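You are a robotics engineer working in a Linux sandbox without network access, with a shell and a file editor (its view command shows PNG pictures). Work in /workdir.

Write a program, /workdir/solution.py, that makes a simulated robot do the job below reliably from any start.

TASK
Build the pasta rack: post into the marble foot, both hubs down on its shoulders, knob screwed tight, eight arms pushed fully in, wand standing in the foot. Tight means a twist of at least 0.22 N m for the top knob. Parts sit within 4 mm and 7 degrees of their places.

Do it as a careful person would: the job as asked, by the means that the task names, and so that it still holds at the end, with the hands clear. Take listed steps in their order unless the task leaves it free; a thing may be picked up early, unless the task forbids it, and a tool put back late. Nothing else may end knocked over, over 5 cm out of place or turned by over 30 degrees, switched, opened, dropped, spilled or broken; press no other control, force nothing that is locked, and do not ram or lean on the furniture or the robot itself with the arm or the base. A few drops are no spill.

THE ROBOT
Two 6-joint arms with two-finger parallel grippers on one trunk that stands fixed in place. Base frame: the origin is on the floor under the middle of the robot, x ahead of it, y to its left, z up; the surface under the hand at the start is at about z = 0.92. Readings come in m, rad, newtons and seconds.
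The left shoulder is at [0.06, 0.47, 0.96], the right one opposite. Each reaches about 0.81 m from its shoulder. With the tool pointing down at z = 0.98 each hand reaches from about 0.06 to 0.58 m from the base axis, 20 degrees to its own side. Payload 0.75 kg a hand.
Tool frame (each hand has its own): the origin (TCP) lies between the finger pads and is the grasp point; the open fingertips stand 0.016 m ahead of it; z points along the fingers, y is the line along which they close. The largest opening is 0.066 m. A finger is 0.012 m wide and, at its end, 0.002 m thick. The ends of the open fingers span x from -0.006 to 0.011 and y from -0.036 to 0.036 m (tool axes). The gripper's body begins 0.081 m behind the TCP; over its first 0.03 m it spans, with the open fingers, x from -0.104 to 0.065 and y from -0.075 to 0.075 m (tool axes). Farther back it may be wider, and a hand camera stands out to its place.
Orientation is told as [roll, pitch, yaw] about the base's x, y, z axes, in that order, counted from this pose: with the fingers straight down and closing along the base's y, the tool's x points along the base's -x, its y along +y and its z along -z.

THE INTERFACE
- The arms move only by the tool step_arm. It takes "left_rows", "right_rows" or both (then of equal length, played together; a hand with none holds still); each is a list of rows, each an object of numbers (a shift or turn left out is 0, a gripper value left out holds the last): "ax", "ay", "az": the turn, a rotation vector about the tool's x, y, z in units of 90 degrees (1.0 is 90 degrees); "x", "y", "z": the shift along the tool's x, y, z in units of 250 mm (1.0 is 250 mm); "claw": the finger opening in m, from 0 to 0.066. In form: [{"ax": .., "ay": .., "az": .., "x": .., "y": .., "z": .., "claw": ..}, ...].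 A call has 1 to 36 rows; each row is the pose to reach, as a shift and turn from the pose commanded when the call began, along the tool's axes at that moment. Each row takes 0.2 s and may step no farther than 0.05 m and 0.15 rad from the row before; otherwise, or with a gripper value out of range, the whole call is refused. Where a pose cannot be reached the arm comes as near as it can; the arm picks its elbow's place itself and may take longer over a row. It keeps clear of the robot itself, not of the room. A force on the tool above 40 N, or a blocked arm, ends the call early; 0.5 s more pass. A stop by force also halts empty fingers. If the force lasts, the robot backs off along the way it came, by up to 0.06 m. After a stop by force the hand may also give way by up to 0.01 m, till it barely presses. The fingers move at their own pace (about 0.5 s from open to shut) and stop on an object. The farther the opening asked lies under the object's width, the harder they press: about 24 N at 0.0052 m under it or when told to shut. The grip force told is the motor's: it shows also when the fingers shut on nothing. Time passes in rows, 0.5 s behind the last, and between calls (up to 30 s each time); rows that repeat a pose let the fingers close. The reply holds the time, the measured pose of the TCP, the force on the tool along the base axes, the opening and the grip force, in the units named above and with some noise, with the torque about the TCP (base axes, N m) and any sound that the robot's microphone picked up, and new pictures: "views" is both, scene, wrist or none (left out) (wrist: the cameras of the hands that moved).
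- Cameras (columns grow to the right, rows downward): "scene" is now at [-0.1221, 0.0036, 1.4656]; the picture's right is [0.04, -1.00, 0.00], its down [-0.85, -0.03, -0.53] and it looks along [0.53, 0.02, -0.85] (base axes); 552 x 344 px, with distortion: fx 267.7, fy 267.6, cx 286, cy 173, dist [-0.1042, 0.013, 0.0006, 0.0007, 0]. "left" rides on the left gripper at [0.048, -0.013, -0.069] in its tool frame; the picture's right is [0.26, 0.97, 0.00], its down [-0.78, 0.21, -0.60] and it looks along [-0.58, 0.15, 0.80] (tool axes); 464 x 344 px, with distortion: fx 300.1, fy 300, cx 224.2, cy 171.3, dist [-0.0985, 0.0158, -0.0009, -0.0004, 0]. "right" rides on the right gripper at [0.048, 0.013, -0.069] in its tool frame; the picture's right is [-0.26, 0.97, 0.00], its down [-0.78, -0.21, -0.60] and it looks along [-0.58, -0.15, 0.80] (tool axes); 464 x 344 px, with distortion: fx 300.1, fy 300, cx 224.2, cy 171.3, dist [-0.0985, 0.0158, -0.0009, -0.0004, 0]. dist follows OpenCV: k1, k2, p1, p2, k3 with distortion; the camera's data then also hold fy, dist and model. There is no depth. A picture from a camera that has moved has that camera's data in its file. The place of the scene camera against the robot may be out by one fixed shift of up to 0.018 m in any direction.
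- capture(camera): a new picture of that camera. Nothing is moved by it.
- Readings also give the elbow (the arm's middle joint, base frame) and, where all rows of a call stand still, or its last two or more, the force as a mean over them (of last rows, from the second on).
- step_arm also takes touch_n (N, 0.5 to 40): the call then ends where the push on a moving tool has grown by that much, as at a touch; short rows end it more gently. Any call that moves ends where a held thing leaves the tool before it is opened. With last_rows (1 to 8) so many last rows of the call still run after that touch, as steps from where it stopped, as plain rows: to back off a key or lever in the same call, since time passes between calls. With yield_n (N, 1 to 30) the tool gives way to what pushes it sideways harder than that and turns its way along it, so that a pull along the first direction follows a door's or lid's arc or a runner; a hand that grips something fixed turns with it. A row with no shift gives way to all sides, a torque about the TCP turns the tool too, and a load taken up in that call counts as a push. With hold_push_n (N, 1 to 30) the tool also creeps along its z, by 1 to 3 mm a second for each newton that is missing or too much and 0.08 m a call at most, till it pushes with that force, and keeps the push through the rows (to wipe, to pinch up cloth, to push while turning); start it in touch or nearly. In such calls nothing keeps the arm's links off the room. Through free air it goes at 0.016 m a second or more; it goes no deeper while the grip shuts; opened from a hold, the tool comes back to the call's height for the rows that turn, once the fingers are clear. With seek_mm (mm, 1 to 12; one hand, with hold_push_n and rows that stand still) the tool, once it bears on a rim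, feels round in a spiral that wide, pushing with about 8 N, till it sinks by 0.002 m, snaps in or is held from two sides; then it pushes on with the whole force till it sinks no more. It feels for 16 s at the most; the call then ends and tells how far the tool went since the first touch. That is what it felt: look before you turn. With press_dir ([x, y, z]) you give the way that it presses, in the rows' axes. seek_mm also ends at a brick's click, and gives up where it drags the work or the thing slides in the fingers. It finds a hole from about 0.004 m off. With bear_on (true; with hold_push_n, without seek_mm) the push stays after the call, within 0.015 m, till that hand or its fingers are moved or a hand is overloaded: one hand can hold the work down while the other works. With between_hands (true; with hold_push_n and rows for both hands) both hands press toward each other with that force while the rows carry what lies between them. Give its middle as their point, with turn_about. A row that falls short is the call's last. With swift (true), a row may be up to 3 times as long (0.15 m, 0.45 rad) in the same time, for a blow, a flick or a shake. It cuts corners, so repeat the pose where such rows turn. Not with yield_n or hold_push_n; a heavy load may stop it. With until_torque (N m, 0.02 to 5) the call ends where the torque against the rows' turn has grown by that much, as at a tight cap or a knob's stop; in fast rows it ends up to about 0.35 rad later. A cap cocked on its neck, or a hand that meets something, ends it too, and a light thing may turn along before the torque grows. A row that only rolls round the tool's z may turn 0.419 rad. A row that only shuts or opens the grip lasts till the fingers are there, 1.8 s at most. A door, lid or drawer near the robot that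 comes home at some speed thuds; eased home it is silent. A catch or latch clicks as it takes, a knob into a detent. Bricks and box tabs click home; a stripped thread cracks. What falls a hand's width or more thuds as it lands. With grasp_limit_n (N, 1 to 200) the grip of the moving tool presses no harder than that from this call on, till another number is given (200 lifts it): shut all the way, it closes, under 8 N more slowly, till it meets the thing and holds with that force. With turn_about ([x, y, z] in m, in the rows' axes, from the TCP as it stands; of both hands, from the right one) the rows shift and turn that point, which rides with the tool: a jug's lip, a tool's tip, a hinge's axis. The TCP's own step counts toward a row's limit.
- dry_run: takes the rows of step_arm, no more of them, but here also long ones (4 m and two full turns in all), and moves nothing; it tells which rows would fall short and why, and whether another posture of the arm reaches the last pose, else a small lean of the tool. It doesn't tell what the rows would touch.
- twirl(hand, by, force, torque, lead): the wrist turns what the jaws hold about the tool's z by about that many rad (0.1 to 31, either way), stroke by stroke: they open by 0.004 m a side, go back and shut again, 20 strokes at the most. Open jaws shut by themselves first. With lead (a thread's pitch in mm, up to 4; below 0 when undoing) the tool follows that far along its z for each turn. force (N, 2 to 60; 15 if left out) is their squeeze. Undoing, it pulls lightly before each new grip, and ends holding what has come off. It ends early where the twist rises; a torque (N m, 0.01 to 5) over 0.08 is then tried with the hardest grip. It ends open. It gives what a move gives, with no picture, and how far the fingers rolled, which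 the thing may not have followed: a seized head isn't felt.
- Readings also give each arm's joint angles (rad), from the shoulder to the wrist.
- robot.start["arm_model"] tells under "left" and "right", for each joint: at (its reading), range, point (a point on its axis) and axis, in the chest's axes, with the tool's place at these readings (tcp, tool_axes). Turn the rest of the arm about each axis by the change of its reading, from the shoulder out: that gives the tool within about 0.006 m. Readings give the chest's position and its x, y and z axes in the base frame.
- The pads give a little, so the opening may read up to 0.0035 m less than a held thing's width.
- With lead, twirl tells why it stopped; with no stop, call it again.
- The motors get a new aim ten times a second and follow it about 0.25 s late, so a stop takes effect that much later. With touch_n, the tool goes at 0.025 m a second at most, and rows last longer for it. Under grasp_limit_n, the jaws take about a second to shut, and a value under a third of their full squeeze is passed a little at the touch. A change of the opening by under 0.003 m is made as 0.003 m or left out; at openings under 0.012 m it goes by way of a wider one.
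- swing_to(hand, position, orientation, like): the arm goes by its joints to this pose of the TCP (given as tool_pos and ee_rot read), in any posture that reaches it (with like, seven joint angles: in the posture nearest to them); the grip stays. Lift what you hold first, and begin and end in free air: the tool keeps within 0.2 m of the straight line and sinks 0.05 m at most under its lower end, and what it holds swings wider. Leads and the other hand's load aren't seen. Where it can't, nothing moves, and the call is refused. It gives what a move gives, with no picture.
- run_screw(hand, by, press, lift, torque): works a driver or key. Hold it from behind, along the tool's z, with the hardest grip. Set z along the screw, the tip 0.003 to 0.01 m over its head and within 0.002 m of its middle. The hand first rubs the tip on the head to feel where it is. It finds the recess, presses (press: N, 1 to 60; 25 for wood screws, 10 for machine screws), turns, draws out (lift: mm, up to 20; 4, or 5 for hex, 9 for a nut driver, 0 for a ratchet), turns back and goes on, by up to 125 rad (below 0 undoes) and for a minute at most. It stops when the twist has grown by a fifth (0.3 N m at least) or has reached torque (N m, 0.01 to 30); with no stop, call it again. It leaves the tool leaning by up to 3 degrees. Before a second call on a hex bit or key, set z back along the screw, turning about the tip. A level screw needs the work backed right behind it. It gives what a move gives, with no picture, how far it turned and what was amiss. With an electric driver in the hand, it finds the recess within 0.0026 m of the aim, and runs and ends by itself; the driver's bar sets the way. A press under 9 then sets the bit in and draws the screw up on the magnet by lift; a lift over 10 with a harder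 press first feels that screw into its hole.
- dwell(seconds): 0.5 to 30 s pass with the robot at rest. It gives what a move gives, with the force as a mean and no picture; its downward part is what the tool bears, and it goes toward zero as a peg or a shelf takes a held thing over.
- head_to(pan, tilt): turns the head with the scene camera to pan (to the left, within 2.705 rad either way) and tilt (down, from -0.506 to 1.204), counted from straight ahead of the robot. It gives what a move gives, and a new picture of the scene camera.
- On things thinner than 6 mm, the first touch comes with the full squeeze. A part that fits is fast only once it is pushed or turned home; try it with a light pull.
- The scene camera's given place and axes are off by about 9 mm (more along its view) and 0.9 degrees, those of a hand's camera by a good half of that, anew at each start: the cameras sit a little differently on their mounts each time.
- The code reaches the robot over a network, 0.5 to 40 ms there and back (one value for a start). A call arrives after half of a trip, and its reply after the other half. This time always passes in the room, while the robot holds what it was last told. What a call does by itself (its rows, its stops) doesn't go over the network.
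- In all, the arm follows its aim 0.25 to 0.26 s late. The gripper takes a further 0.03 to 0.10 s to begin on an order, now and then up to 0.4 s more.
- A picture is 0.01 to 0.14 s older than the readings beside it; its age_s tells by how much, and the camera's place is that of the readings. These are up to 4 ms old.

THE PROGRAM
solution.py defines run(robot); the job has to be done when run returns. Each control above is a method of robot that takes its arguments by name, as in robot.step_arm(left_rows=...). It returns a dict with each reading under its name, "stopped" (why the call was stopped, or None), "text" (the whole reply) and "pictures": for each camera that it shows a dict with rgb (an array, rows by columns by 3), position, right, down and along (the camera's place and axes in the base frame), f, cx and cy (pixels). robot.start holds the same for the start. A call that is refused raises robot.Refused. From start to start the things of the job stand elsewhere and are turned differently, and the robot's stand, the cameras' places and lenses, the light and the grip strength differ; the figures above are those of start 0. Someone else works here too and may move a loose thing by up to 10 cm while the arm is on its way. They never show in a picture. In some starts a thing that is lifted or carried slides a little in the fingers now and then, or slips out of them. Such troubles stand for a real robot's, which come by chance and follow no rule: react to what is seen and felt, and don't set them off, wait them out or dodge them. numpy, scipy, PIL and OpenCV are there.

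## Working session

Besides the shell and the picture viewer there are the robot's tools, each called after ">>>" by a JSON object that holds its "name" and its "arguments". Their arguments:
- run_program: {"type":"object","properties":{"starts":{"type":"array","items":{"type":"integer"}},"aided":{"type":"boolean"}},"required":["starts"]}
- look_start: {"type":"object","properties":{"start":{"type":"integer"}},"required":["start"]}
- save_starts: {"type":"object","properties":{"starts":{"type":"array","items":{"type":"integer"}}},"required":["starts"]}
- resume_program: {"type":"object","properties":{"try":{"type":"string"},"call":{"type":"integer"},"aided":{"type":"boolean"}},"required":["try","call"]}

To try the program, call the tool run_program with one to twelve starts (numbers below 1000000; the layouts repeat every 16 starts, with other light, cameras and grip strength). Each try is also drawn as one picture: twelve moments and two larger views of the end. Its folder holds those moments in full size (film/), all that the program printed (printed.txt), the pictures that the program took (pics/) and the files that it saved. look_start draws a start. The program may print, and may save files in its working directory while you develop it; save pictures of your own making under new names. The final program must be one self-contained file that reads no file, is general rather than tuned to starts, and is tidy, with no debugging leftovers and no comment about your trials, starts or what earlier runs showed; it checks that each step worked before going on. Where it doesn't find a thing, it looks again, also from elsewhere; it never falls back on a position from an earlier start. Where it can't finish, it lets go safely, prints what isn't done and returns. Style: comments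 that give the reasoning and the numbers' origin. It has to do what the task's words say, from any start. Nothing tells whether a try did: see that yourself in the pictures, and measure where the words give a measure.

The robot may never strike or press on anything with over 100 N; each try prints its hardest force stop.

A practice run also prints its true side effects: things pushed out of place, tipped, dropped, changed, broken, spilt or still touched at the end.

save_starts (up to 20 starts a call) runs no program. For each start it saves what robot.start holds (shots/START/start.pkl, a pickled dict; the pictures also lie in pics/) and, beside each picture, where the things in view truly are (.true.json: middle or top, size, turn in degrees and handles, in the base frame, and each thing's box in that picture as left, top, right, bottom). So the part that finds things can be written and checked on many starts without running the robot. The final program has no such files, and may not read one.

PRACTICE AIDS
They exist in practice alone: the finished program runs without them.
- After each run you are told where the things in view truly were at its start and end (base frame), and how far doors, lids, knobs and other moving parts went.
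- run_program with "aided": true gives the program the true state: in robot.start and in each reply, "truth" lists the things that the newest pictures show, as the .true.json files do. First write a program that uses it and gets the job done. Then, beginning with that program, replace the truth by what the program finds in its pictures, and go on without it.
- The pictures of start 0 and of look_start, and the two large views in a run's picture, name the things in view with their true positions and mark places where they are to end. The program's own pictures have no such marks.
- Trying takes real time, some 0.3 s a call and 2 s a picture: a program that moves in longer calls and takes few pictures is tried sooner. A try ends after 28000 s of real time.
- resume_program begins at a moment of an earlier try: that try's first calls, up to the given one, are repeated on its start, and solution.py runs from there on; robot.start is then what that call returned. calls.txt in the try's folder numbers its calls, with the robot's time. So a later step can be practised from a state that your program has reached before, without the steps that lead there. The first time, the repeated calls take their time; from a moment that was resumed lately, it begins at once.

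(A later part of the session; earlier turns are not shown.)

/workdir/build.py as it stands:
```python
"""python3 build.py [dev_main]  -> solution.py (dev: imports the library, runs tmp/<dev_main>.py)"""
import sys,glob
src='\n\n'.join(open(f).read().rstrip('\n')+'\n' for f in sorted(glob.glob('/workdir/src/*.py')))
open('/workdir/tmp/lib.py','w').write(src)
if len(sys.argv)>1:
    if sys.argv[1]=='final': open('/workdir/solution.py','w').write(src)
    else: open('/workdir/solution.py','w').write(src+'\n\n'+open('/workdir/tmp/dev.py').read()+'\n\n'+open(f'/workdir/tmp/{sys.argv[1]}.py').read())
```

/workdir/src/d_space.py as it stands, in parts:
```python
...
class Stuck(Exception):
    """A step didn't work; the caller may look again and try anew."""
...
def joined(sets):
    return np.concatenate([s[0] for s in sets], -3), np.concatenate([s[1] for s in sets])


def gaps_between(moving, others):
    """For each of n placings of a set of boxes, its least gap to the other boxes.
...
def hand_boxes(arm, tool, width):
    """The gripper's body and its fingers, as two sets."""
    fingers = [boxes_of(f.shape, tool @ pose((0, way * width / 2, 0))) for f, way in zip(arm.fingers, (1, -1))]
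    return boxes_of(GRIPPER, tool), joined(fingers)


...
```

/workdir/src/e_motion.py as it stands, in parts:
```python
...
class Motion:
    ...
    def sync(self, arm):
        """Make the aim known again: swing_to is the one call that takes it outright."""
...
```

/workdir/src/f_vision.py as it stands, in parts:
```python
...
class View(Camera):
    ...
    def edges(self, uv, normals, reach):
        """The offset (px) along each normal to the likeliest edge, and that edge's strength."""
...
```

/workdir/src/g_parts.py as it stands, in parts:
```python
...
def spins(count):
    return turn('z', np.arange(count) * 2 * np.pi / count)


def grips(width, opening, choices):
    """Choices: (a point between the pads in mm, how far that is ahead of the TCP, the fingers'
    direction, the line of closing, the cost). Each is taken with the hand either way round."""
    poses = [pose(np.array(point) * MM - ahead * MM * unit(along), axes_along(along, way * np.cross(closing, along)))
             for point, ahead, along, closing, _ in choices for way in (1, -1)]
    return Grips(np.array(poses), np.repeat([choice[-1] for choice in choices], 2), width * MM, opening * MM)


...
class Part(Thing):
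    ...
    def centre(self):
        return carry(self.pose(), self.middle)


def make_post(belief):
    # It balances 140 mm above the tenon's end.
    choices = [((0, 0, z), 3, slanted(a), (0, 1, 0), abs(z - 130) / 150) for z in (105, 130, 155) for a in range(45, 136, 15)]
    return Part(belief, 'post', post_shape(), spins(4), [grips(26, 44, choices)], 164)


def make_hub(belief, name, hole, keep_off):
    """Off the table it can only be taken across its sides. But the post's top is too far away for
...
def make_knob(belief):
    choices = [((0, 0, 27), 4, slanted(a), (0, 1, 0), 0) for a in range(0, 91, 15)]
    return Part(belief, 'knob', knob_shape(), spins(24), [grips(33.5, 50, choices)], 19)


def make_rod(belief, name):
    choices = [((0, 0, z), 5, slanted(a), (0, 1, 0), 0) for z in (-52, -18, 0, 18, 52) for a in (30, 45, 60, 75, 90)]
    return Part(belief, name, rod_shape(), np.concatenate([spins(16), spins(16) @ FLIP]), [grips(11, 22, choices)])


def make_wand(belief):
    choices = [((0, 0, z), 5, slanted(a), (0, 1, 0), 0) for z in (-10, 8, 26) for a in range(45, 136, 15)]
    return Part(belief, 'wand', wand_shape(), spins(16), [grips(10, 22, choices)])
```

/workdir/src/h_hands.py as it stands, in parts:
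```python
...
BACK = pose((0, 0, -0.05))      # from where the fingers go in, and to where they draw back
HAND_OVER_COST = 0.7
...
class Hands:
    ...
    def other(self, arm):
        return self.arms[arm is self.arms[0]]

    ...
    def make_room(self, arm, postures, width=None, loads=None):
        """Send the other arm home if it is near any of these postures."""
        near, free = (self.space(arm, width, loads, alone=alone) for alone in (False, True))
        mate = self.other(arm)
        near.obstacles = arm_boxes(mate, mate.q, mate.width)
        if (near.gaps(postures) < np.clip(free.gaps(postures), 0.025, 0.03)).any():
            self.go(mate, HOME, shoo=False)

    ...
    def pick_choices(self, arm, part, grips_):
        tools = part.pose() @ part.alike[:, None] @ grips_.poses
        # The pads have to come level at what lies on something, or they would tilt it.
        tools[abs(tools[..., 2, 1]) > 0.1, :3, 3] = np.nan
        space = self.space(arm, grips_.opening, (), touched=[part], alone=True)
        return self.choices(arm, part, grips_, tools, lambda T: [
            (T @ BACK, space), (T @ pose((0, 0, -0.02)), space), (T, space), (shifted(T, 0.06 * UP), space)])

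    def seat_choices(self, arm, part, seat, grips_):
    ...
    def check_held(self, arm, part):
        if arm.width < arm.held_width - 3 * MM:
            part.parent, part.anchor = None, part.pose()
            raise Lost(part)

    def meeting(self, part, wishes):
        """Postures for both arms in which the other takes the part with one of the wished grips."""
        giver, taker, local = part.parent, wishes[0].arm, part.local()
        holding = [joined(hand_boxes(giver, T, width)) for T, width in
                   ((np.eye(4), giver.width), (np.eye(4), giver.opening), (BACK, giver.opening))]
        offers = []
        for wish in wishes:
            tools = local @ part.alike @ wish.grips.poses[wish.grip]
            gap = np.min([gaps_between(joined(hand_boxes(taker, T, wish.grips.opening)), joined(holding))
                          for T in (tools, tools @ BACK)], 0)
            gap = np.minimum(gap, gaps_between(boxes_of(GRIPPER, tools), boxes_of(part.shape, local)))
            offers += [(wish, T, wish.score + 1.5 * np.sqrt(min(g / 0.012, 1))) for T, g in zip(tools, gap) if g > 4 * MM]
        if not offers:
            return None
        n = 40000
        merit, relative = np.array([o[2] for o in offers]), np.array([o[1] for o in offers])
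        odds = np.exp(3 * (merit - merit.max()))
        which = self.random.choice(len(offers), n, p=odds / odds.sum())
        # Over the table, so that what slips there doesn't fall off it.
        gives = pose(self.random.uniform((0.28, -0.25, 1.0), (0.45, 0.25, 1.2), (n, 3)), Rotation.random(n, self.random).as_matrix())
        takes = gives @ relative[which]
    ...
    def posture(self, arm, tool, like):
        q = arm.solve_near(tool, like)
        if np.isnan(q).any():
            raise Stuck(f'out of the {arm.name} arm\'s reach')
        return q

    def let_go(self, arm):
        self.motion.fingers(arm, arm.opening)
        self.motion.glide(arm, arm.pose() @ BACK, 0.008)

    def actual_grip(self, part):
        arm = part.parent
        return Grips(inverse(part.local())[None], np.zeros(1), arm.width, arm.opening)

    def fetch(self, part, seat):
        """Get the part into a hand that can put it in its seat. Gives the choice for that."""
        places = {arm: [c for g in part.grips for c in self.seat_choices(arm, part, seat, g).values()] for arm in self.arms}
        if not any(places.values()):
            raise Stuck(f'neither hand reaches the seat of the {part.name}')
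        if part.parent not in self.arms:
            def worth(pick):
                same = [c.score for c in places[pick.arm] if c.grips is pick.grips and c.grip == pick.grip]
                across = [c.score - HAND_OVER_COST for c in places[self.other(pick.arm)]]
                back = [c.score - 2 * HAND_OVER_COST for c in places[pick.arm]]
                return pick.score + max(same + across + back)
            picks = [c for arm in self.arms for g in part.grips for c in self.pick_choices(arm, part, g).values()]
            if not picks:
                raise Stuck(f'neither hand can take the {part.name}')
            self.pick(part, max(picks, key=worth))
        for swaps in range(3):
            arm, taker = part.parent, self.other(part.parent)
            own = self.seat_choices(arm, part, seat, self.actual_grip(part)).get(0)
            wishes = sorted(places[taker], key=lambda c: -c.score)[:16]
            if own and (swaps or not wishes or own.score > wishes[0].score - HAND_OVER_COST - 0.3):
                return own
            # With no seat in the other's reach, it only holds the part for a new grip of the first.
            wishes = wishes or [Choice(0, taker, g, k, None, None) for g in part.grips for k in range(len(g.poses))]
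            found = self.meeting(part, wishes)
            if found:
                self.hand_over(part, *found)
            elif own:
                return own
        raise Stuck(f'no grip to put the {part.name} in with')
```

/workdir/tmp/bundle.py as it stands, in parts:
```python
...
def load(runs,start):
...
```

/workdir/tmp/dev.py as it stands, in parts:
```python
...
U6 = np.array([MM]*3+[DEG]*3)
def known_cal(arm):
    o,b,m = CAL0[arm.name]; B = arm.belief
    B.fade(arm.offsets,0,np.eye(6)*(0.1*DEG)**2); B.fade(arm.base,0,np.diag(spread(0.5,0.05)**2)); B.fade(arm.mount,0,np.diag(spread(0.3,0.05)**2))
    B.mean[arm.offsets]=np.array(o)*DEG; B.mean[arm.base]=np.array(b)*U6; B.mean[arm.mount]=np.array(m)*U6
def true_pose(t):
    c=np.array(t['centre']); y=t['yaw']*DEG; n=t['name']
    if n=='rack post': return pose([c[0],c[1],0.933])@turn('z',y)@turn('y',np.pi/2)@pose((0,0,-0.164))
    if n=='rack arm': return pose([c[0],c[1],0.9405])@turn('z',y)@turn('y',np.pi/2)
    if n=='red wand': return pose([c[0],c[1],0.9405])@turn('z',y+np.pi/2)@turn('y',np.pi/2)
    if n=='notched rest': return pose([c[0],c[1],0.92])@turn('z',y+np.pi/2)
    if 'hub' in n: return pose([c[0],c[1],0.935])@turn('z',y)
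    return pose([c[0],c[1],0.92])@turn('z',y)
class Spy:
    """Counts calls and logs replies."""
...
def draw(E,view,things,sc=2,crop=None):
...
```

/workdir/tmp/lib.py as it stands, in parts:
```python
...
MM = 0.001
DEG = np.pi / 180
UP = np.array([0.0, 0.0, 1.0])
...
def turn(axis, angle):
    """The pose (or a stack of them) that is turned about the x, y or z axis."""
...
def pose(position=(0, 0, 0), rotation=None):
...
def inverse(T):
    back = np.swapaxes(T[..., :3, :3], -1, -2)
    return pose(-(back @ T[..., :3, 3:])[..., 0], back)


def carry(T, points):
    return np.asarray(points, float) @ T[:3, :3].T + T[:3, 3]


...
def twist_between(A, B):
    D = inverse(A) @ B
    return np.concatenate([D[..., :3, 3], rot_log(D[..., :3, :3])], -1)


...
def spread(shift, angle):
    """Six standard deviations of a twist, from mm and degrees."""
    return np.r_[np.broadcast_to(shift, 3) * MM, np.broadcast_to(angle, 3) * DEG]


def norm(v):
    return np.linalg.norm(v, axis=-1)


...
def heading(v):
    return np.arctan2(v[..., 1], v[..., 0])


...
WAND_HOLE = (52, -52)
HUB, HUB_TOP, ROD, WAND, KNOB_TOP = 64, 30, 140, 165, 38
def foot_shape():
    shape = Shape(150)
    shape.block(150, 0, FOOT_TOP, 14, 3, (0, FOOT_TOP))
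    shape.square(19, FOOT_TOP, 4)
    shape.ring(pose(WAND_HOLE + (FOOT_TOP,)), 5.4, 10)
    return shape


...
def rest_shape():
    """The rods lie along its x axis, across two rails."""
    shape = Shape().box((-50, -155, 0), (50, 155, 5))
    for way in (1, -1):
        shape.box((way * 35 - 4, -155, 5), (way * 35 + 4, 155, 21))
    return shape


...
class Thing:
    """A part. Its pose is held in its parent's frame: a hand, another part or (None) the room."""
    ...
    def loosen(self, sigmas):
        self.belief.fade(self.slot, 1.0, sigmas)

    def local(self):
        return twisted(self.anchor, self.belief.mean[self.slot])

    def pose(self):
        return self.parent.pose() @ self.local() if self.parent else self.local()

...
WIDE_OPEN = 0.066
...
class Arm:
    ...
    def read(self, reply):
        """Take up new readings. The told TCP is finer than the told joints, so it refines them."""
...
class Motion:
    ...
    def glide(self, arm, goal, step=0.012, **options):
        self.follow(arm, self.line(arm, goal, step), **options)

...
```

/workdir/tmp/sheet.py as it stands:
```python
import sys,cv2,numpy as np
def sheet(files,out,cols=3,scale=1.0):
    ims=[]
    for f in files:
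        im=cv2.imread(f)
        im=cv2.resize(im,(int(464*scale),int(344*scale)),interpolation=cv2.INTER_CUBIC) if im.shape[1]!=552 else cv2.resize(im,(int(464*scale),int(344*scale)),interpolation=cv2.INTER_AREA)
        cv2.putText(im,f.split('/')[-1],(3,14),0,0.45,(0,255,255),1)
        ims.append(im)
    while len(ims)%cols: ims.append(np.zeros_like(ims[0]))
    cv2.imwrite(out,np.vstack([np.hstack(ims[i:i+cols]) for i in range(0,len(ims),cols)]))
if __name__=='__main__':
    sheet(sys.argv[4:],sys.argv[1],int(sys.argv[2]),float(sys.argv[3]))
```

```bash
cd /workdir && cat > src/i_fitting.py <<'E'
# ---------------------------------------------------------------------------------------------
# Putting a held part in its seat.
# ---------------------------------------------------------------------------------------------

class Fitting:
    def __init__(self, hands, part, seat, choice):
        self.hands, self.motion, self.part, self.seat, self.choice = hands, hands.motion, part, seat, choice
        self.arm, self.eye = choice.arm, hands.other(choice.arm)
        self.like = inverse(self.base()) @ choice.tool @ part.local()      # which way round it goes in

    def base(self):
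        return self.seat.parent.pose() @ self.seat.local

    def tool(self, height):
        """The tool's pose with the part this far out of its seat."""
        return self.base() @ pose(height * UP) @ self.like @ inverse(self.part.local())

    def error(self):
        """The part's pose against its seat, as a twist about the end that goes in first."""
        mouth = pose(self.seat.mouth)
        return twist_between(self.base() @ mouth, self.part.pose() @ inverse(self.like) @ mouth)

    def height(self):
        return self.error()[2]

    def tip(self):
        return carry(self.part.local() @ inverse(self.like), self.seat.mouth)

    def watch(self, enough, most=3):
        point = carry(self.base(), self.seat.mouth + self.height() * UP)
        return self.hands.watch(self.eye, self.part, self.seat.parent, point, enough, most)

    def stage(self):
        hands, arm = self.hands, self.arm
        hands.make_room(arm, np.array([self.choice.q, hands.posture(arm, self.choice.tool, self.choice.q)]))
        hands.go(arm, self.choice.q)
        hands.check_held(arm, self.part)
        self.part.loosen(1)

    def line_up(self, height, within):
        for _ in range(8):
            error = self.error()
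            if norm(error[:2]) < within and norm(error[3:]) < 0.8 * DEG and abs(error[2] - height) < 1.5 * MM:
                return
            self.motion.glide(self.arm, self.tool(height), hold=1)

    def advance(self, height, step=0.003):
        """Aim at this height. Gives how far the part stays behind."""
        self.motion.glide(self.arm, self.tool(height), step, hold=1, learn=0)
        return self.height() - height
E
cat >> tmp/dev.py <<'E'
def truth_things(start=0):
    return json.load(open(f'/workdir/shots/{start}/pics/000_scene.true.json'))['things']
class W: pass
def world(H, things, knocks=1):
    """Parts from the truth."""
    B=H.belief; w=W()
    w.foot=Part(B,'foot',foot_shape(),spins(1),[]); w.rest=Thing(B,'rest',rest_shape()); w.post=make_post(B)
    w.pale=make_hub(B,'pale hub',21,17); w.dark=make_hub(B,'dark hub',14.2,14); w.knob=make_knob(B); w.wand=make_wand(B)
    w.rods=[make_rod(B,f'rod{k}') for k in range(8)]
    m={'marble foot':[w.foot],'rack post':[w.post],'pale hub':[w.pale],'dark hub':[w.dark],'rack arm':list(w.rods),'red wand':[w.wand],'top knob':[w.knob],'notched rest':[w.rest]}
    for t in things:
        if m.get(t['name']):
            th=m[t['name']].pop(0); H.things.append(th); H.lay(th,true_pose(t),knocks*(2 if t['name']=='red wand' else 1))
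    return w
def seats(w):
    s=W()
    s.post=Seat(w.foot,pose(7*MM*UP),[28*MM],np.zeros(3))
    s.pale=Seat(w.post,pose(235*MM*UP),[108*MM,94*MM,65*MM],-15*MM*UP)
    s.dark=Seat(w.post,pose(300*MM*UP)@turn('z',45*DEG),[43*MM,29*MM],-15*MM*UP)
    s.knob=Seat(w.post,pose(315*MM*UP),[13*MM],np.zeros(3))
    s.wand=Seat(w.foot,pose(np.array(WAND_HOLE+(35-25+WAND/2,))*MM),[25*MM],-WAND/2*MM*UP)
    s.rod=lambda hub,k:Seat(hub,turn('z',k*np.pi/2)@pose(((32+70-20)*MM,0,0))@turn('y',np.pi/2),[20*MM],-70*MM*UP)
    return s
E
cat > tmp/mock.py <<'E'
"""Kinematic mock: perfect robot, perfect eyes. Checks the planner."""
import sys; sys.path.insert(0,'/workdir/tmp')
exec(open('/workdir/tmp/lib.py').read()); exec(open('/workdir/tmp/dev.py').read())
class MockRobot:
    def __init__(s,start): s.start=pickle.load(open(f'/workdir/shots/{start}/start.pkl','rb'))
def mock(start,seed=0):
    H=Hands(MockRobot(start)); M=H.motion; H.rows=0
    rnd=np.random.default_rng(seed+start)
    for a in H.arms:
        known_cal(a); H.belief.mean[a.offsets]=rnd.normal(size=6)*np.array([1,.5,.5,3,3,3.5])*DEG
    def setw(a,wd):
        a.width=wd
        for f,way in zip(a.fingers,(1,-1)): f.anchor=pose((0,way*wd/2,0))
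    def follow(arm,path,hold=0,**kw):
        arm.q=np.array(path[-1]); arm.aim=arm.q; H.rows+=len(path)+hold+2.5
        if arm.claw>0: setw(arm,arm.claw)
    M.follow=follow
    def fingers(arm,width,rows=3,**kw):
        arm.claw=width; H.rows+=5
        if width>0: setw(arm,width)
    M.fingers=fingers
    og=H.grasp
    def grasp(arm,part,choice):
        setw(arm,choice.grips.width-1.5*MM); og(arm,part,choice)
    H.grasp=grasp
    H.eyes.look=lambda eye,wanted=(),knocks=0: list(wanted)
    return H
E
cat > tmp/m1.py <<'E'
exec(open('/workdir/tmp/mock.py').read())
import traceback
def put(H,part,seat,watch=False):
    t=time.time(); n=[0]; oh=H.hand_over
    def ho(*a): n[0]+=1; oh(*a)
    H.hand_over=ho
    try:
        c=H.fetch(part,seat); F=Fitting(H,part,seat,c); F.stage()
        F.line_up(seat.gates[0]+4*MM,0.3*MM)
        if watch: F.watch(0.3*MM,1)
        F.advance(0); part.put(seat.parent,seat.local,spread(0.3,0.3),spread(0.3,0.3)); H.let_go(c.arm)
        print(f'{part.name}:{c.arm.name[0]}{n[0]} {c.score:.1f} {time.time()-t:.0f}s',end=' | ',flush=True)
    except Stuck as e:
        print(f'{part.name}: FAIL {e}',end=' | '); part.put(seat.parent,seat.local,spread(0.3,0.3),spread(0.3,0.3))
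        for a in H.arms: a.q=HOME.copy(); a.aim=a.q; H.motion.fingers(a,WIDE_OPEN)
    H.hand_over=oh
for st in map(int,sys.argv[1:]):
    H=mock(st); w=world(H,truth_things(st)); s=seats(w)
    print('\n',st,'foot',w.foot.pose()[:2,3],round(heading(w.foot.pose()[:3,0])/DEG))
    put(H,w.post,s.post,1); put(H,w.pale,s.pale,1); put(H,w.dark,s.dark); put(H,w.knob,s.knob)
    holes=[s.rod(h,k) for h in(w.pale,w.dark) for k in range(4)]
    holes.sort(key=lambda z:-(z.parent.pose()@z.local)[0,3])
    for rod,z in zip(w.rods[::-1],holes):
        print(round(heading((z.parent.pose()@z.local)[:3,2])/DEG),z.parent.name[0],end=' '); put(H,rod,z)
    put(H,w.wand,s.wand); print('time',H.rows*0.2)
E
python3 build.py && time python3 tmp/m1.py 0 2>&1 | tail -30
```

```text
 0 foot [0.38 0.  ] 16
post: FAIL neither hand can take the post | pale hub:r1 2.2 1s | dark hub:r1 2.6 1s | knob: FAIL no grip to put the knob in with | 16 p rod7: FAIL no grip to put the rod7 in with | -29 d rod6:r0 2.4 0s | 61 d rod5: FAIL no grip to put the rod5 in with | -74 p rod4:r0 2.5 0s | 106 p rod3:r0 2.3 1s | -119 d rod2:r0 1.9 1s | 151 d rod1: FAIL neither hand can take the rod1 | -164 p rod0:r0 2.4 1s | wand:r0 1.6 3s | time 304.2
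real	0m11.782s
user	0m11.649s
sys	0m0.256s
```

```bash
cd /workdir && sed -i 's/choices = \[((0, 0, z), 3, slanted(a), (0, 1, 0), abs(z - 130) \/ 150)/choices = [((-2, 0, z), 4, slanted(a), (0, 1, 0), abs(z - 130) \/ 150)/' src/g_parts.py && python3 build.py && cat > tmp/m2.py <<'E'
exec(open('/workdir/tmp/mock.py').read())
st=int(sys.argv[1])
H=mock(st); w=world(H,truth_things(st)); s=seats(w)
def show(part,seat):
    for arm in H.arms:
        for gi,g in enumerate(part.grips):
            p=H.pick_choices(arm,part,g); c=H.seat_choices(arm,part,seat,g)
            print(part.name,arm.name,gi,'pick',{int(k):round(float(v.score),1) for k,v in sorted(p.items())},'\n     seat',{int(k):round(float(v.score),1) for k,v in sorted(c.items())})
for part,seat in((w.post,s.post),(w.pale,s.pale),(w.dark,s.dark),(w.knob,s.knob)):
    show(part,seat); part.put(seat.parent,seat.local,spread(0.3,0.3),spread(0.3,0.3))
show(w.rods[7],s.rod(w.pale,0))
show(w.rods[5],s.rod(w.dark,0))
E
python3 tmp/m2.py 0
```

```text
post left 0 pick {2: 1.9, 4: 2.0, 6: 2.2, 7: 2.2, 9: 2.0, 11: 1.9, 16: 2.1, 18: 2.1, 20: 2.4, 21: 2.4, 23: 2.1, 25: 2.1, 30: 1.9, 32: 2.0, 34: 2.2, 35: 2.2, 37: 2.0, 39: 1.9} 
     seat {0: 2.0, 1: 1.9, 2: 1.9, 3: 1.9, 4: 1.9, 5: 1.8, 6: 1.6, 7: 1.3, 14: 2.0, 15: 2.0, 16: 2.0, 17: 2.0, 18: 1.9, 19: 2.0, 20: 2.0, 21: 1.5, 22: 1.5, 28: 1.7, 29: 1.6, 30: 1.7, 31: 1.7, 32: 1.6, 33: 1.6, 34: 1.6, 35: 1.7, 36: 1.6}
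post right 0 pick {} 
     seat {0: 2.1, 1: 2.1, 2: 2.1, 3: 2.1, 4: 2.0, 5: 2.0, 6: 1.7, 7: 1.4, 14: 2.1, 15: 2.1, 16: 2.1, 17: 2.1, 18: 2.1, 19: 2.1, 20: 2.0, 21: 1.7, 22: 1.8, 28: 1.8, 29: 1.7, 30: 1.8, 31: 1.8, 32: 1.7, 33: 1.8, 34: 1.7, 35: 1.8, 36: 1.7}
pale hub left 0 pick {0: 2.8, 1: 2.8, 2: 2.5, 3: 2.7, 4: 2.2, 5: 2.5, 8: 2.8, 9: 2.8, 10: 2.5, 11: 2.6, 12: 2.2, 13: 2.6, 14: 2.1, 15: 2.1} 
     seat {7: 1.6}
pale hub left 1 pick {} 
     seat {0: 2.3, 1: 2.3, 2: 2.1, 3: 2.0, 4: 2.0, 5: 2.1, 6: 2.1, 7: 2.1}
pale hub right 0 pick {} 
     seat {7: 2.0}
pale hub right 1 pick {} 
     seat {0: 2.3, 1: 2.3, 2: 2.1, 3: 2.1, 4: 2.1, 5: 2.1, 6: 1.1, 7: 1.1}
dark hub left 0 pick {0: 2.8, 1: 2.7, 2: 2.5, 3: 2.6, 4: 2.2, 5: 2.6, 6: 2.1, 7: 2.0, 8: 2.7, 9: 2.7, 10: 2.5, 11: 2.6, 12: 2.2, 13: 2.6, 14: 2.1, 15: 2.0} 
     seat {}
dark hub left 1 pick {} 
     seat {2: 2.1, 3: 2.2, 4: 2.2, 5: 2.1, 6: 2.4, 7: 2.4}
dark hub right 0 pick {} 
     seat {}
dark hub right 1 pick {} 
     seat {2: 2.3, 3: 2.2, 4: 2.2, 5: 2.3, 6: 2.5, 7: 2.5}
knob left 0 pick {0: 2.9, 1: 2.9, 2: 2.9, 3: 2.9, 4: 2.9, 5: 2.9, 6: 2.9, 7: 2.6, 8: 2.2} 
     seat {8: 2.3, 9: 1.7, 10: 2.6, 11: 2.6, 12: 2.0, 13: 2.5}
knob right 0 pick {} 
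     seat {8: 2.4, 9: 1.8, 10: 2.7, 11: 2.7, 12: 2.1, 13: 2.6}
rod7 left 0 pick {} 
     seat {5: 1.4, 6: 2.0, 7: 2.0, 8: 2.0, 9: 2.0, 14: 2.4, 15: 2.3, 16: 2.5, 17: 2.4, 18: 2.5, 19: 2.2, 24: 2.2, 25: 2.1, 26: 2.3, 27: 2.3, 28: 2.4, 29: 2.4, 34: 1.6, 35: 1.5, 36: 2.2, 37: 2.2, 38: 2.2, 39: 2.5, 46: 2.0, 47: 1.9, 48: 2.0, 49: 2.0}
rod7 right 0 pick {8: 2.4, 19: 2.5, 28: 2.5, 29: 2.5, 38: 2.5, 49: 2.4} 
     seat {5: 1.5, 16: 2.0, 17: 2.1, 18: 1.3, 19: 1.3, 26: 2.3, 27: 2.3, 36: 1.8, 38: 1.3, 39: 1.3}
rod5 left 0 pick {} 
     seat {5: 1.4, 6: 2.0, 7: 2.1, 8: 2.1, 9: 2.1, 10: 2.5, 11: 2.4, 12: 2.5, 13: 2.5, 14: 2.5, 15: 2.5, 16: 2.5, 17: 2.5, 18: 2.3, 19: 2.5, 20: 2.4, 21: 2.3, 22: 2.4, 23: 2.4, 24: 2.4, 25: 2.4, 26: 2.4, 27: 2.4, 28: 2.4, 29: 2.4, 30: 2.3, 31: 2.2, 32: 2.3, 33: 2.3, 34: 2.3, 35: 2.3, 36: 2.3, 37: 2.3, 38: 2.5, 39: 2.3, 40: 2.1, 41: 2.0, 42: 2.1, 43: 2.1, 44: 2.1, 45: 2.1, 46: 2.1, 47: 2.1, 48: 2.1, 49: 2.1}
rod5 right 0 pick {8: 2.5, 19: 2.5, 28: 2.5, 29: 2.5, 38: 2.5, 49: 2.5} 
     seat {}
```

```bash
cd /workdir && cat > tmp/m2.py <<'E'
exec(open('/workdir/tmp/mock.py').read())
import inspect
st=int(sys.argv[1])
H=mock(st); w=world(H,truth_things(st)); s=seats(w)
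for part,seat in((w.post,s.post),(w.pale,s.pale),(w.dark,s.dark),(w.knob,s.knob)):
    part.put(seat.parent,seat.local,spread(0.3,0.3),spread(0.3,0.3))
def tr(f,e,a):
    if f.f_code.co_name!='meeting': return None
    def loc(f,e,a):
        if e=='return':
            L=f.f_locals; print('meeting',len(L['offers']),{k:len(L[k]) for k in('gives','i') if k in L},[len(L[k][0]) for k in('first','second') if k in L],a is not None, L['gap'].max())
        return loc
    return loc
sys.settrace(tr)
try: H.fetch(w.rods[7],s.rod(w.pale,0))
except Stuck as e: print(e)
print(w.rods[7].parent, w.rods[7].local())
E
python3 tmp/m2.py 0
```

```text
meeting 0 {} [] False -0.009598076211353394
meeting 0 {} [] False -0.009598076211353394
meeting 0 {} [] False -0.009598076211353394
no grip to put the rod7 in with
<__main__.Arm object at 0x7f18d0e61e50> [[ 0.    0.   -1.    0.  ]
 [ 0.    1.   -0.    0.  ]
 [ 1.   -0.    0.    0.01]
 [ 0.    0.    0.    1.  ]]
```

```bash
cd /workdir && python3 - <<'E'
s=open('src/h_hands.py').read()
old=s[s.index("    def meeting(self, part, wishes):"):s.index("        if not offers:")]
new='''    def offers(self, part, local, holding, wishes):
        """The ways in which the other hand gets past the one that holds the part at local with one
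        of these grips: (the wish, the taker's pose in the giver's frame, its merit)."""
        arm, offers = self.arms[0], []
        giver = joined([boxes for T, width in ((np.eye(4), holding.width), (np.eye(4), holding.opening), (BACK, holding.opening))
                        for boxes in hand_boxes(arm, T, width)])
        for wish in wishes:
            tools = local @ part.alike @ wish.grips.poses[wish.grip]
            gap = np.min([gaps_between(joined(hand_boxes(arm, T, wish.grips.opening)), giver) for T in (tools, tools @ BACK)], 0)
            offers += [(wish, T, wish.score + np.sqrt(min(g / 0.012, 1)) - 1) for T, g in zip(tools, gap) if g > 3 * MM]
        return offers

    def meeting(self, part, wishes):
        """Postures for both arms in which the other takes the part with one of the wished grips."""
        giver, taker, local = part.parent, wishes[0].arm, part.local()
        offers = self.offers(part, local, self.actual_grip(part), wishes)
'''
s=s.replace(old,new)
old=s[s.index("            def worth(pick):"):s.index("        for swaps in range(3):")]
new='''            picks = [c for arm in self.arms for g in part.grips for c in self.pick_choices(arm, part, g).values()]
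            if not picks:
                raise Stuck(f'neither hand can take the {part.name}')
            self.pick(part, self.best_pick(part, picks, places))
'''
s=s.replace(old,new)
s=s.replace('''    def fetch(self, part, seat):''','''    def best_pick(self, part, picks, places):
        """The pick that does best together with what follows it: none, one or two hand-overs."""
        def alone(pick):
            return pick.score + max([c.score - (0 if c.grips is pick.grips and c.grip == pick.grip else 3 * HAND_OVER_COST)
                                     for c in places[pick.arm]], default=-9)
        best = max(picks, key=alone)
        worth = alone(best)
        for pick in sorted(picks, key=lambda c: -c.score)[:12]:
            wishes = [c for c in places[self.other(pick.arm)][:12] if pick.score + c.score - HAND_OVER_COST > worth]
            for _, _, merit in self.offers(part, inverse(pick.grips.poses[pick.grip]), pick.grips, wishes):
                if pick.score + merit - HAND_OVER_COST > worth:
                    best, worth = pick, pick.score + merit - HAND_OVER_COST
        return best

    def fetch(self, part, seat):''')
s=s.replace('''        places = {arm: [c for g in part.grips for c in self.seat_choices(arm, part, seat, g).values()] for arm in self.arms}
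''','''        places = {arm: sorted((c for g in part.grips for c in self.seat_choices(arm, part, seat, g).values()),
                              key=lambda c: -c.score) for arm in self.arms}
''').replace("wishes = sorted(places[taker], key=lambda c: -c.score)[:16]","wishes = places[taker][:20]")
open('src/h_hands.py','w').write(s)
E
cat >> tmp/dev.py <<'E'
def save_state(H,tag):
    objs=H.arms+H.things; ix=lambda p: None if p is None else objs.index(p)
    st=dict(mean=H.belief.mean,cov=H.belief.cov,n=H.robot.n,things=[(t.name,ix(t.parent),t.anchor,t.play,{k:v for k,v in t.__dict__.items() if k in('done','state')}) for t in H.things],head=(H.eyes.head.anchor,H.eyes.head.play),
      arms=[{k:getattr(a,k) for k in('aim','claw','opening','held_width')} for a in H.arms],edges=[H.motion.edges[a] for a in H.arms],ways=[H.motion.ways[a] for a in H.arms],lenses=H.eyes.lenses)
    pickle.dump(st,open(f'state_{tag}.pkl','wb')); print(f'[state {tag} at call {H.robot.n}, t={H.motion.reply["clock"]:.0f}]')
def load_state(H,path):
    st=pickle.load(open(path,'rb')); objs=H.arms+H.things
    H.belief.mean,H.belief.cov=st['mean'],st['cov']; H.robot.n=st['n']; H.eyes.lenses=st['lenses']
    for t,(n,p,a,pl,more) in zip(H.things,st['things']):
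        assert t.name==n; t.parent,t.anchor,t.play=(None if p is None else objs[p]),a,pl; t.__dict__.update(more)
    H.eyes.head.anchor,H.eyes.head.play=st['head']
    for a,d,e,w in zip(H.arms,st['arms'],st['edges'],st['ways']): a.__dict__.update(d); H.motion.edges[a]=e; H.motion.ways[a]=w
def record_looks(H,sc=2):
    """Draws every look with the fitted edges."""
    E=H.eyes; ol=E.look
    def look(eye,wanted=(),*a,**k):
        r=ol(eye,wanted,*a,**k); im=draw(E,E.view,list(H.things)+list(getattr(eye,'fingers',())),sc)
        cv2.putText(im,f"{H.robot.n} {eye.name} {[t.name for t in r]}/{len(wanted)}",(4,18),0,.6,(0,255,255),2); cv2.imwrite(f'look_{H.robot.n:04d}.jpg',im); return r
    E.look=look
def mmdeg(t): return np.round(t/U6,1)
def setup(robot,state=None,start=0):
    R=Spy(robot); H=Hands(R); w=world(H,truth_things(start)); s=seats(w); record_looks(H)
    if state: load_state(H,state)
    else:
        for a in H.arms: known_cal(a); H.motion.sync(a)
    return R,H,w,s
E
cat > tmp/x3.py <<'E'
def run(robot):
    R,H,w,s=setup(robot)
    w.pale.play=w.pale.play
    part,seat=w.post,s.post
    c=H.fetch(part,seat); print('held',c.arm.name,c.arm.width,c.arm.grip,R.n)
    F=Fitting(H,part,seat,c); F.stage(); F.motion.glide(F.arm,F.tool(36*MM))
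    print('seen',[t.name for t in F.watch(0.3*MM)],mmdeg(F.error()))
    F.line_up(31*MM,0.3*MM); print(mmdeg(F.error()),F.arm.force)
    print('seen',[t.name for t in F.watch(0.3*MM,1)],mmdeg(F.error()))
    F.line_up(31*MM,0.3*MM); print(mmdeg(F.error()),F.arm.force)
    save_state(H,'a')
    for h in(28,25,22,18,14,10,6,2,-2,-6):
        lag=F.advance(h*MM); print(h,round(lag/MM,1),mmdeg(F.error()),F.arm.force,F.arm.width)
        if lag>8*MM: break
    H.eyes.look(F.eye,[part,w.foot]); print(mmdeg(F.error()))
    F.advance(F.height()); H.let_go(F.arm); part.put(seat.parent,seat.local,spread(0.5,(1,1,1)),spread(0.3,0.3))
    H.watch(F.eye,part,w.foot,carry(part.pose(),(0,0,0.3)),0.3*MM,2); print(mmdeg(twist_between(seat.local,part.local())))
    save_state(H,'b')
E
python3 build.py x3 && time python3 tmp/m1.py 0 2>&1 | tail -30
```

```text
 0 foot [0.38 0.  ] 16
post:l0 2.0 1s | pale hub:r1 2.3 1s | dark hub:r1 2.6 1s | knob:l0 2.3 1s | 16 p rod7:l1 2.5 3s | -29 d rod6:r0 2.4 0s | 61 d rod5:l1 2.3 4s | -74 p rod4:r0 2.5 0s | 106 p rod3:r0 2.3 2s | -119 d rod2:r0 1.9 1s | 151 d rod1: FAIL neither hand can take the rod1 | -164 p rod0:r0 2.4 1s | wand:r0 1.6 2s | time 450.6
real	0m17.766s
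user	0m17.105s
sys	0m0.372s
```

>>> {"name": "run_program", "arguments": {"starts": [0], "aided": true}}

```text
start 0: the program ran to its end; ended at 89 s after 54 calls; force stops 0; side effects: none; picture: runs/010_start0/film.png
truly, at the start (base frame, m): marble foot middle [0.381, 0.0, 0.937], turned 16.0 degrees; rack post middle [0.311, 0.324, 0.933], turned 93.0 degrees; pale hub middle [0.433, 0.272, 0.935], turned 66.0 degrees; dark hub middle [0.415, 0.155, 0.935], turned -67.0 degrees; rack arm middle [0.354, -0.142, 0.941], turned 12.0 degrees; rack arm middle [0.36, -0.175, 0.941], turned 12.0 degrees; rack arm middle [0.367, -0.207, 0.941], turned 12.0 degrees; rack arm middle [0.373, -0.239, 0.941], turned 12.0 degrees; rack arm middle [0.38, -0.272, 0.941], turned 12.0 degrees; rack arm middle [0.387, -0.304, 0.941], turned 12.0 degrees; rack arm middle [0.393, -0.336, 0.941], turned 12.0 degrees; rack arm middle [0.4, -0.369, 0.941], turned 12.0 degrees; red wand middle [0.399, -0.402, 0.941], turned -78.0 degrees; top knob middle [0.378, 0.397, 0.939], turned 126.0 degrees; notched rest middle [0.38, -0.273, 0.93], turned -78.0 degrees; water jug middle [0.62, -0.32, 1.0], turned -90.0 degrees
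truly, at the end (base frame, m): marble foot middle [0.381, 0.0, 0.937], turned 16.0 degrees; rack post middle [0.381, 0.0, 1.091], turned 106.0 degrees; pale hub middle [0.433, 0.272, 0.935], turned 66.0 degrees; dark hub middle [0.415, 0.155, 0.935], turned -67.0 degrees; rack arm middle [0.354, -0.142, 0.941], turned 12.0 degrees; rack arm middle [0.36, -0.175, 0.941], turned 12.0 degrees; rack arm middle [0.367, -0.207, 0.941], turned 12.0 degrees; rack arm middle [0.373, -0.239, 0.941], turned 12.0 degrees; rack arm middle [0.38, -0.272, 0.941], turned 12.0 degrees; rack arm middle [0.387, -0.304, 0.941], turned 12.0 degrees; rack arm middle [0.393, -0.336, 0.941], turned 12.0 degrees; rack arm middle [0.4, -0.369, 0.941], turned 12.0 degrees; red wand middle [0.399, -0.402, 0.941], turned -78.0 degrees; top knob middle [0.378, 0.397, 0.939], turned 126.0 degrees; walnut middle [0.58, 0.12, 0.951], turned -168.0 degrees; strawberry middle [0.58, -0.03, 0.949], turned -178.0 degrees
held left 0.0254 24.3 8
seen ['post', 'foot'] [ 2.4  2.  31.1  0.7 -0.2  0.1]
[-0.9  0.2 30.2  0.1 -0.1 -0.4] [ 0.9 -0.3 -5.5]
seen ['post', 'foot'] [-0.8 -0.3 31.8 -0.1 -0.1 -0.5]
[-0.6  0.5 29.6  0.3  0.2  0. ] [ 0.4 -0.9 -8. ]
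[state a at call 35, t=58]
28 2.1 [-0.1 -0.2 30.1 -0.  -0.1  0. ] [-0.2 -1.5  2.7] 0.0254
25 1.7 [-0.1  0.1 26.7 -0.1 -0.1  0.1] [ 0.9 -2.5  3.1] 0.0254
22 4.6 [ 0.4 -0.7 26.6 -0.4 -0.2  0.2] [-0.2  0.7  6. ] 0.0254
18 2.1 [ 0.6 -0.4 20.1 -0.2 -0.1  0.1] [ 0.4 -2.1  3.7] 0.0254
14 1.4 [ 0.5  0.3 15.4 -0.1 -0.1  0.2] [ 0.4 -0.2  3.1] 0.0254
10 1.9 [ 0.7 -0.3 11.9 -0.2 -0.   0.1] [ 0.9 -0.4  3.2] 0.0254
6 2.0 [ 0.4 -0.4  8.  -0.1 -0.3  0. ] [ 0.5 -0.2  3. ] 0.0254
2 2.1 [ 0.6  0.2  4.1 -0.2 -0.2  0. ] [ 0.6 -1.6  3.8] 0.0254
-2 1.9 [ 0.5 -0.  -0.1 -0.3 -0.1  0.3] [ 0.9 -0.2  2.9] 0.0254
-6 5.8 [ 1.  -0.4 -0.2 -0.6 -0.6 -0.1] [ 0.8 -0.3  6.3] 0.0254
[ 1.  -0.2 -0.2 -0.5 -0.5 -0.2]
[0.2 0.2 0.1 0.  0.2 0.1]
[state b at call 54, t=89]
```

View /workdir/runs/010_start0/film.png

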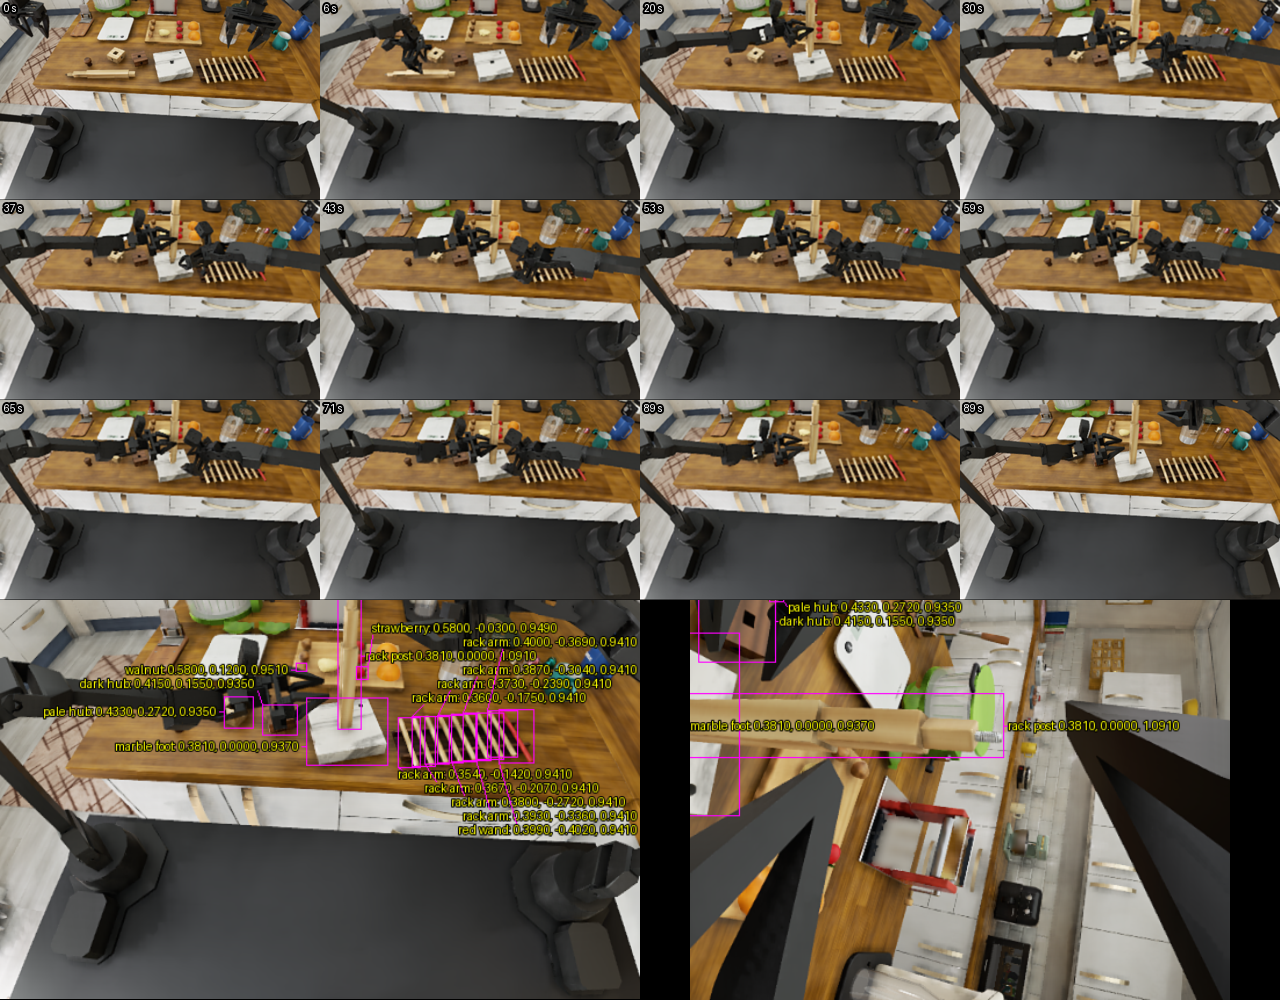

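```bash
cd /workdir && ls runs/010_start0 && python3 tmp/sheet.py tmp/s1.png 3 0.66 runs/010_start0/look_*.jpg
```

```text
calls.txt
film
film.png
look_0004.jpg
look_0013.jpg
look_0015.jpg
look_0017.jpg
look_0027.jpg
look_0046.jpg
look_0052.jpg
look_0054.jpg
pics
printed.txt
solution.py
state_a.pkl
state_b.pkl
```

View /workdir/tmp/s1.png

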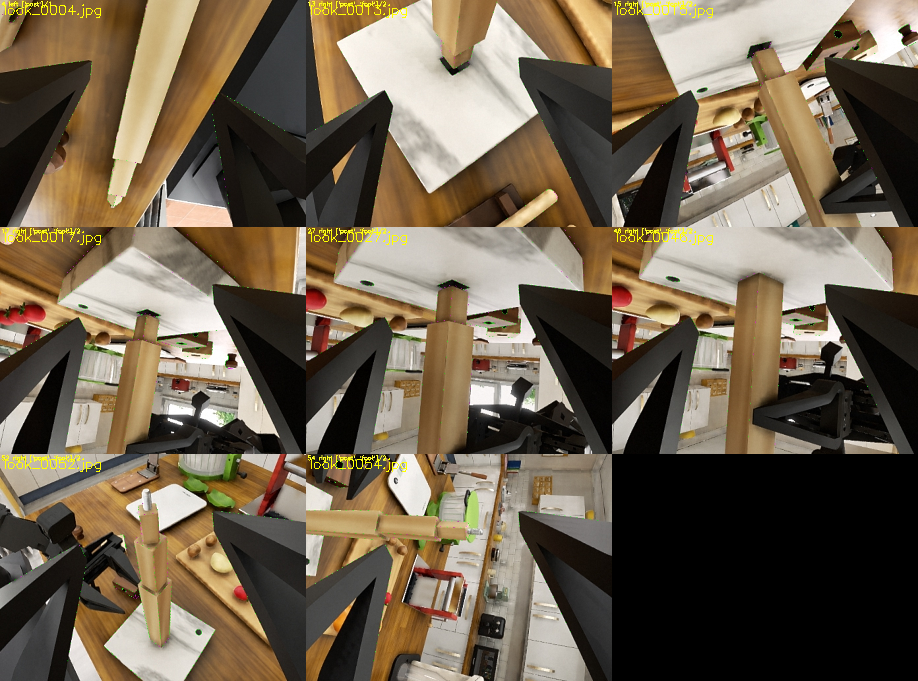

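```bash
cd /workdir && cat >> tmp/dev.py <<'E'
NAMES={'foot':'marble foot','post':'rack post','knob':'top knob','wand':'red wand','pale hub':'pale hub','dark hub':'dark hub'}
def truth_now(H,cam='scene'):
    r=H.robot.capture(camera=cam); t=r['truth']; return t['things'] if isinstance(t,dict) else t
def fetch_aided(H,part,seat):
    for k in range(3):
        try: return H.fetch(part,seat)
        except Lost as e:
            print(e); H.go(H.arms[0],HOME)
            t=[t for t in truth_now(H) if t['name']==NAMES.get(part.name)][0]; print(t['centre'],t['yaw']); H.lay(part,true_pose(t),1)
E
cat > tmp/x3.py <<'E'
def run(robot):
    R,H,w,s=setup(robot,'/workdir/runs/010_start0/state_b.pkl')
    og=H.grasp
    def grasp(arm,part,c):
        print('grasp at',R.n,mmdeg(twist_between(c.tool,arm.pose())),arm.force); og(arm,part,c); print('  width',arm.width,arm.grip)
    H.grasp=grasp
    for part,seat in((w.pale,s.pale),(w.dark,s.dark)):
        c=fetch_aided(H,part,seat); print('held',c.arm.name,c.arm.width,c.arm.grip,R.n)
        save_state(H,part.name[0]+'0')
        F=Fitting(H,part,seat,c); F.stage(); F.motion.glide(F.arm,F.tool(seat.gates[0]+6*MM))
        print('seen',[t.name for t in F.watch(0.3*MM)],mmdeg(F.error()))
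        for g in seat.gates:
            F.line_up(g+3*MM,0.4*MM); print('gate',mmdeg(F.error()),F.arm.force)
            if g!=seat.gates[0]:
                print('seen',[t.name for t in F.watch(0.3*MM,1)],mmdeg(F.error()))
                F.line_up(g+3*MM,0.4*MM); print(mmdeg(F.error()),F.arm.force)
            for h in(-2,-7):
                lag=F.advance(g+h*MM); print(h,round(lag/MM,1),mmdeg(F.error()),F.arm.force,F.arm.width)
        for h in np.r_[np.arange(g/MM-15,0,-12),0,-5]:
            lag=F.advance(h*MM); print(h,round(lag/MM,1),mmdeg(F.error()),F.arm.force,F.arm.width)
            if lag>8*MM: return
        F.advance(F.height()); H.let_go(F.arm); part.put(seat.parent,seat.local,spread(0.5,(1,1,2)),spread(0.3,0.3))
        H.watch(F.eye,part,w.post,part.centre(),0.3*MM,2); print(mmdeg(twist_between(seat.local,part.local())))
        save_state(H,part.name[0]+'1')
E
python3 build.py x3
```

```text
(no output)
```

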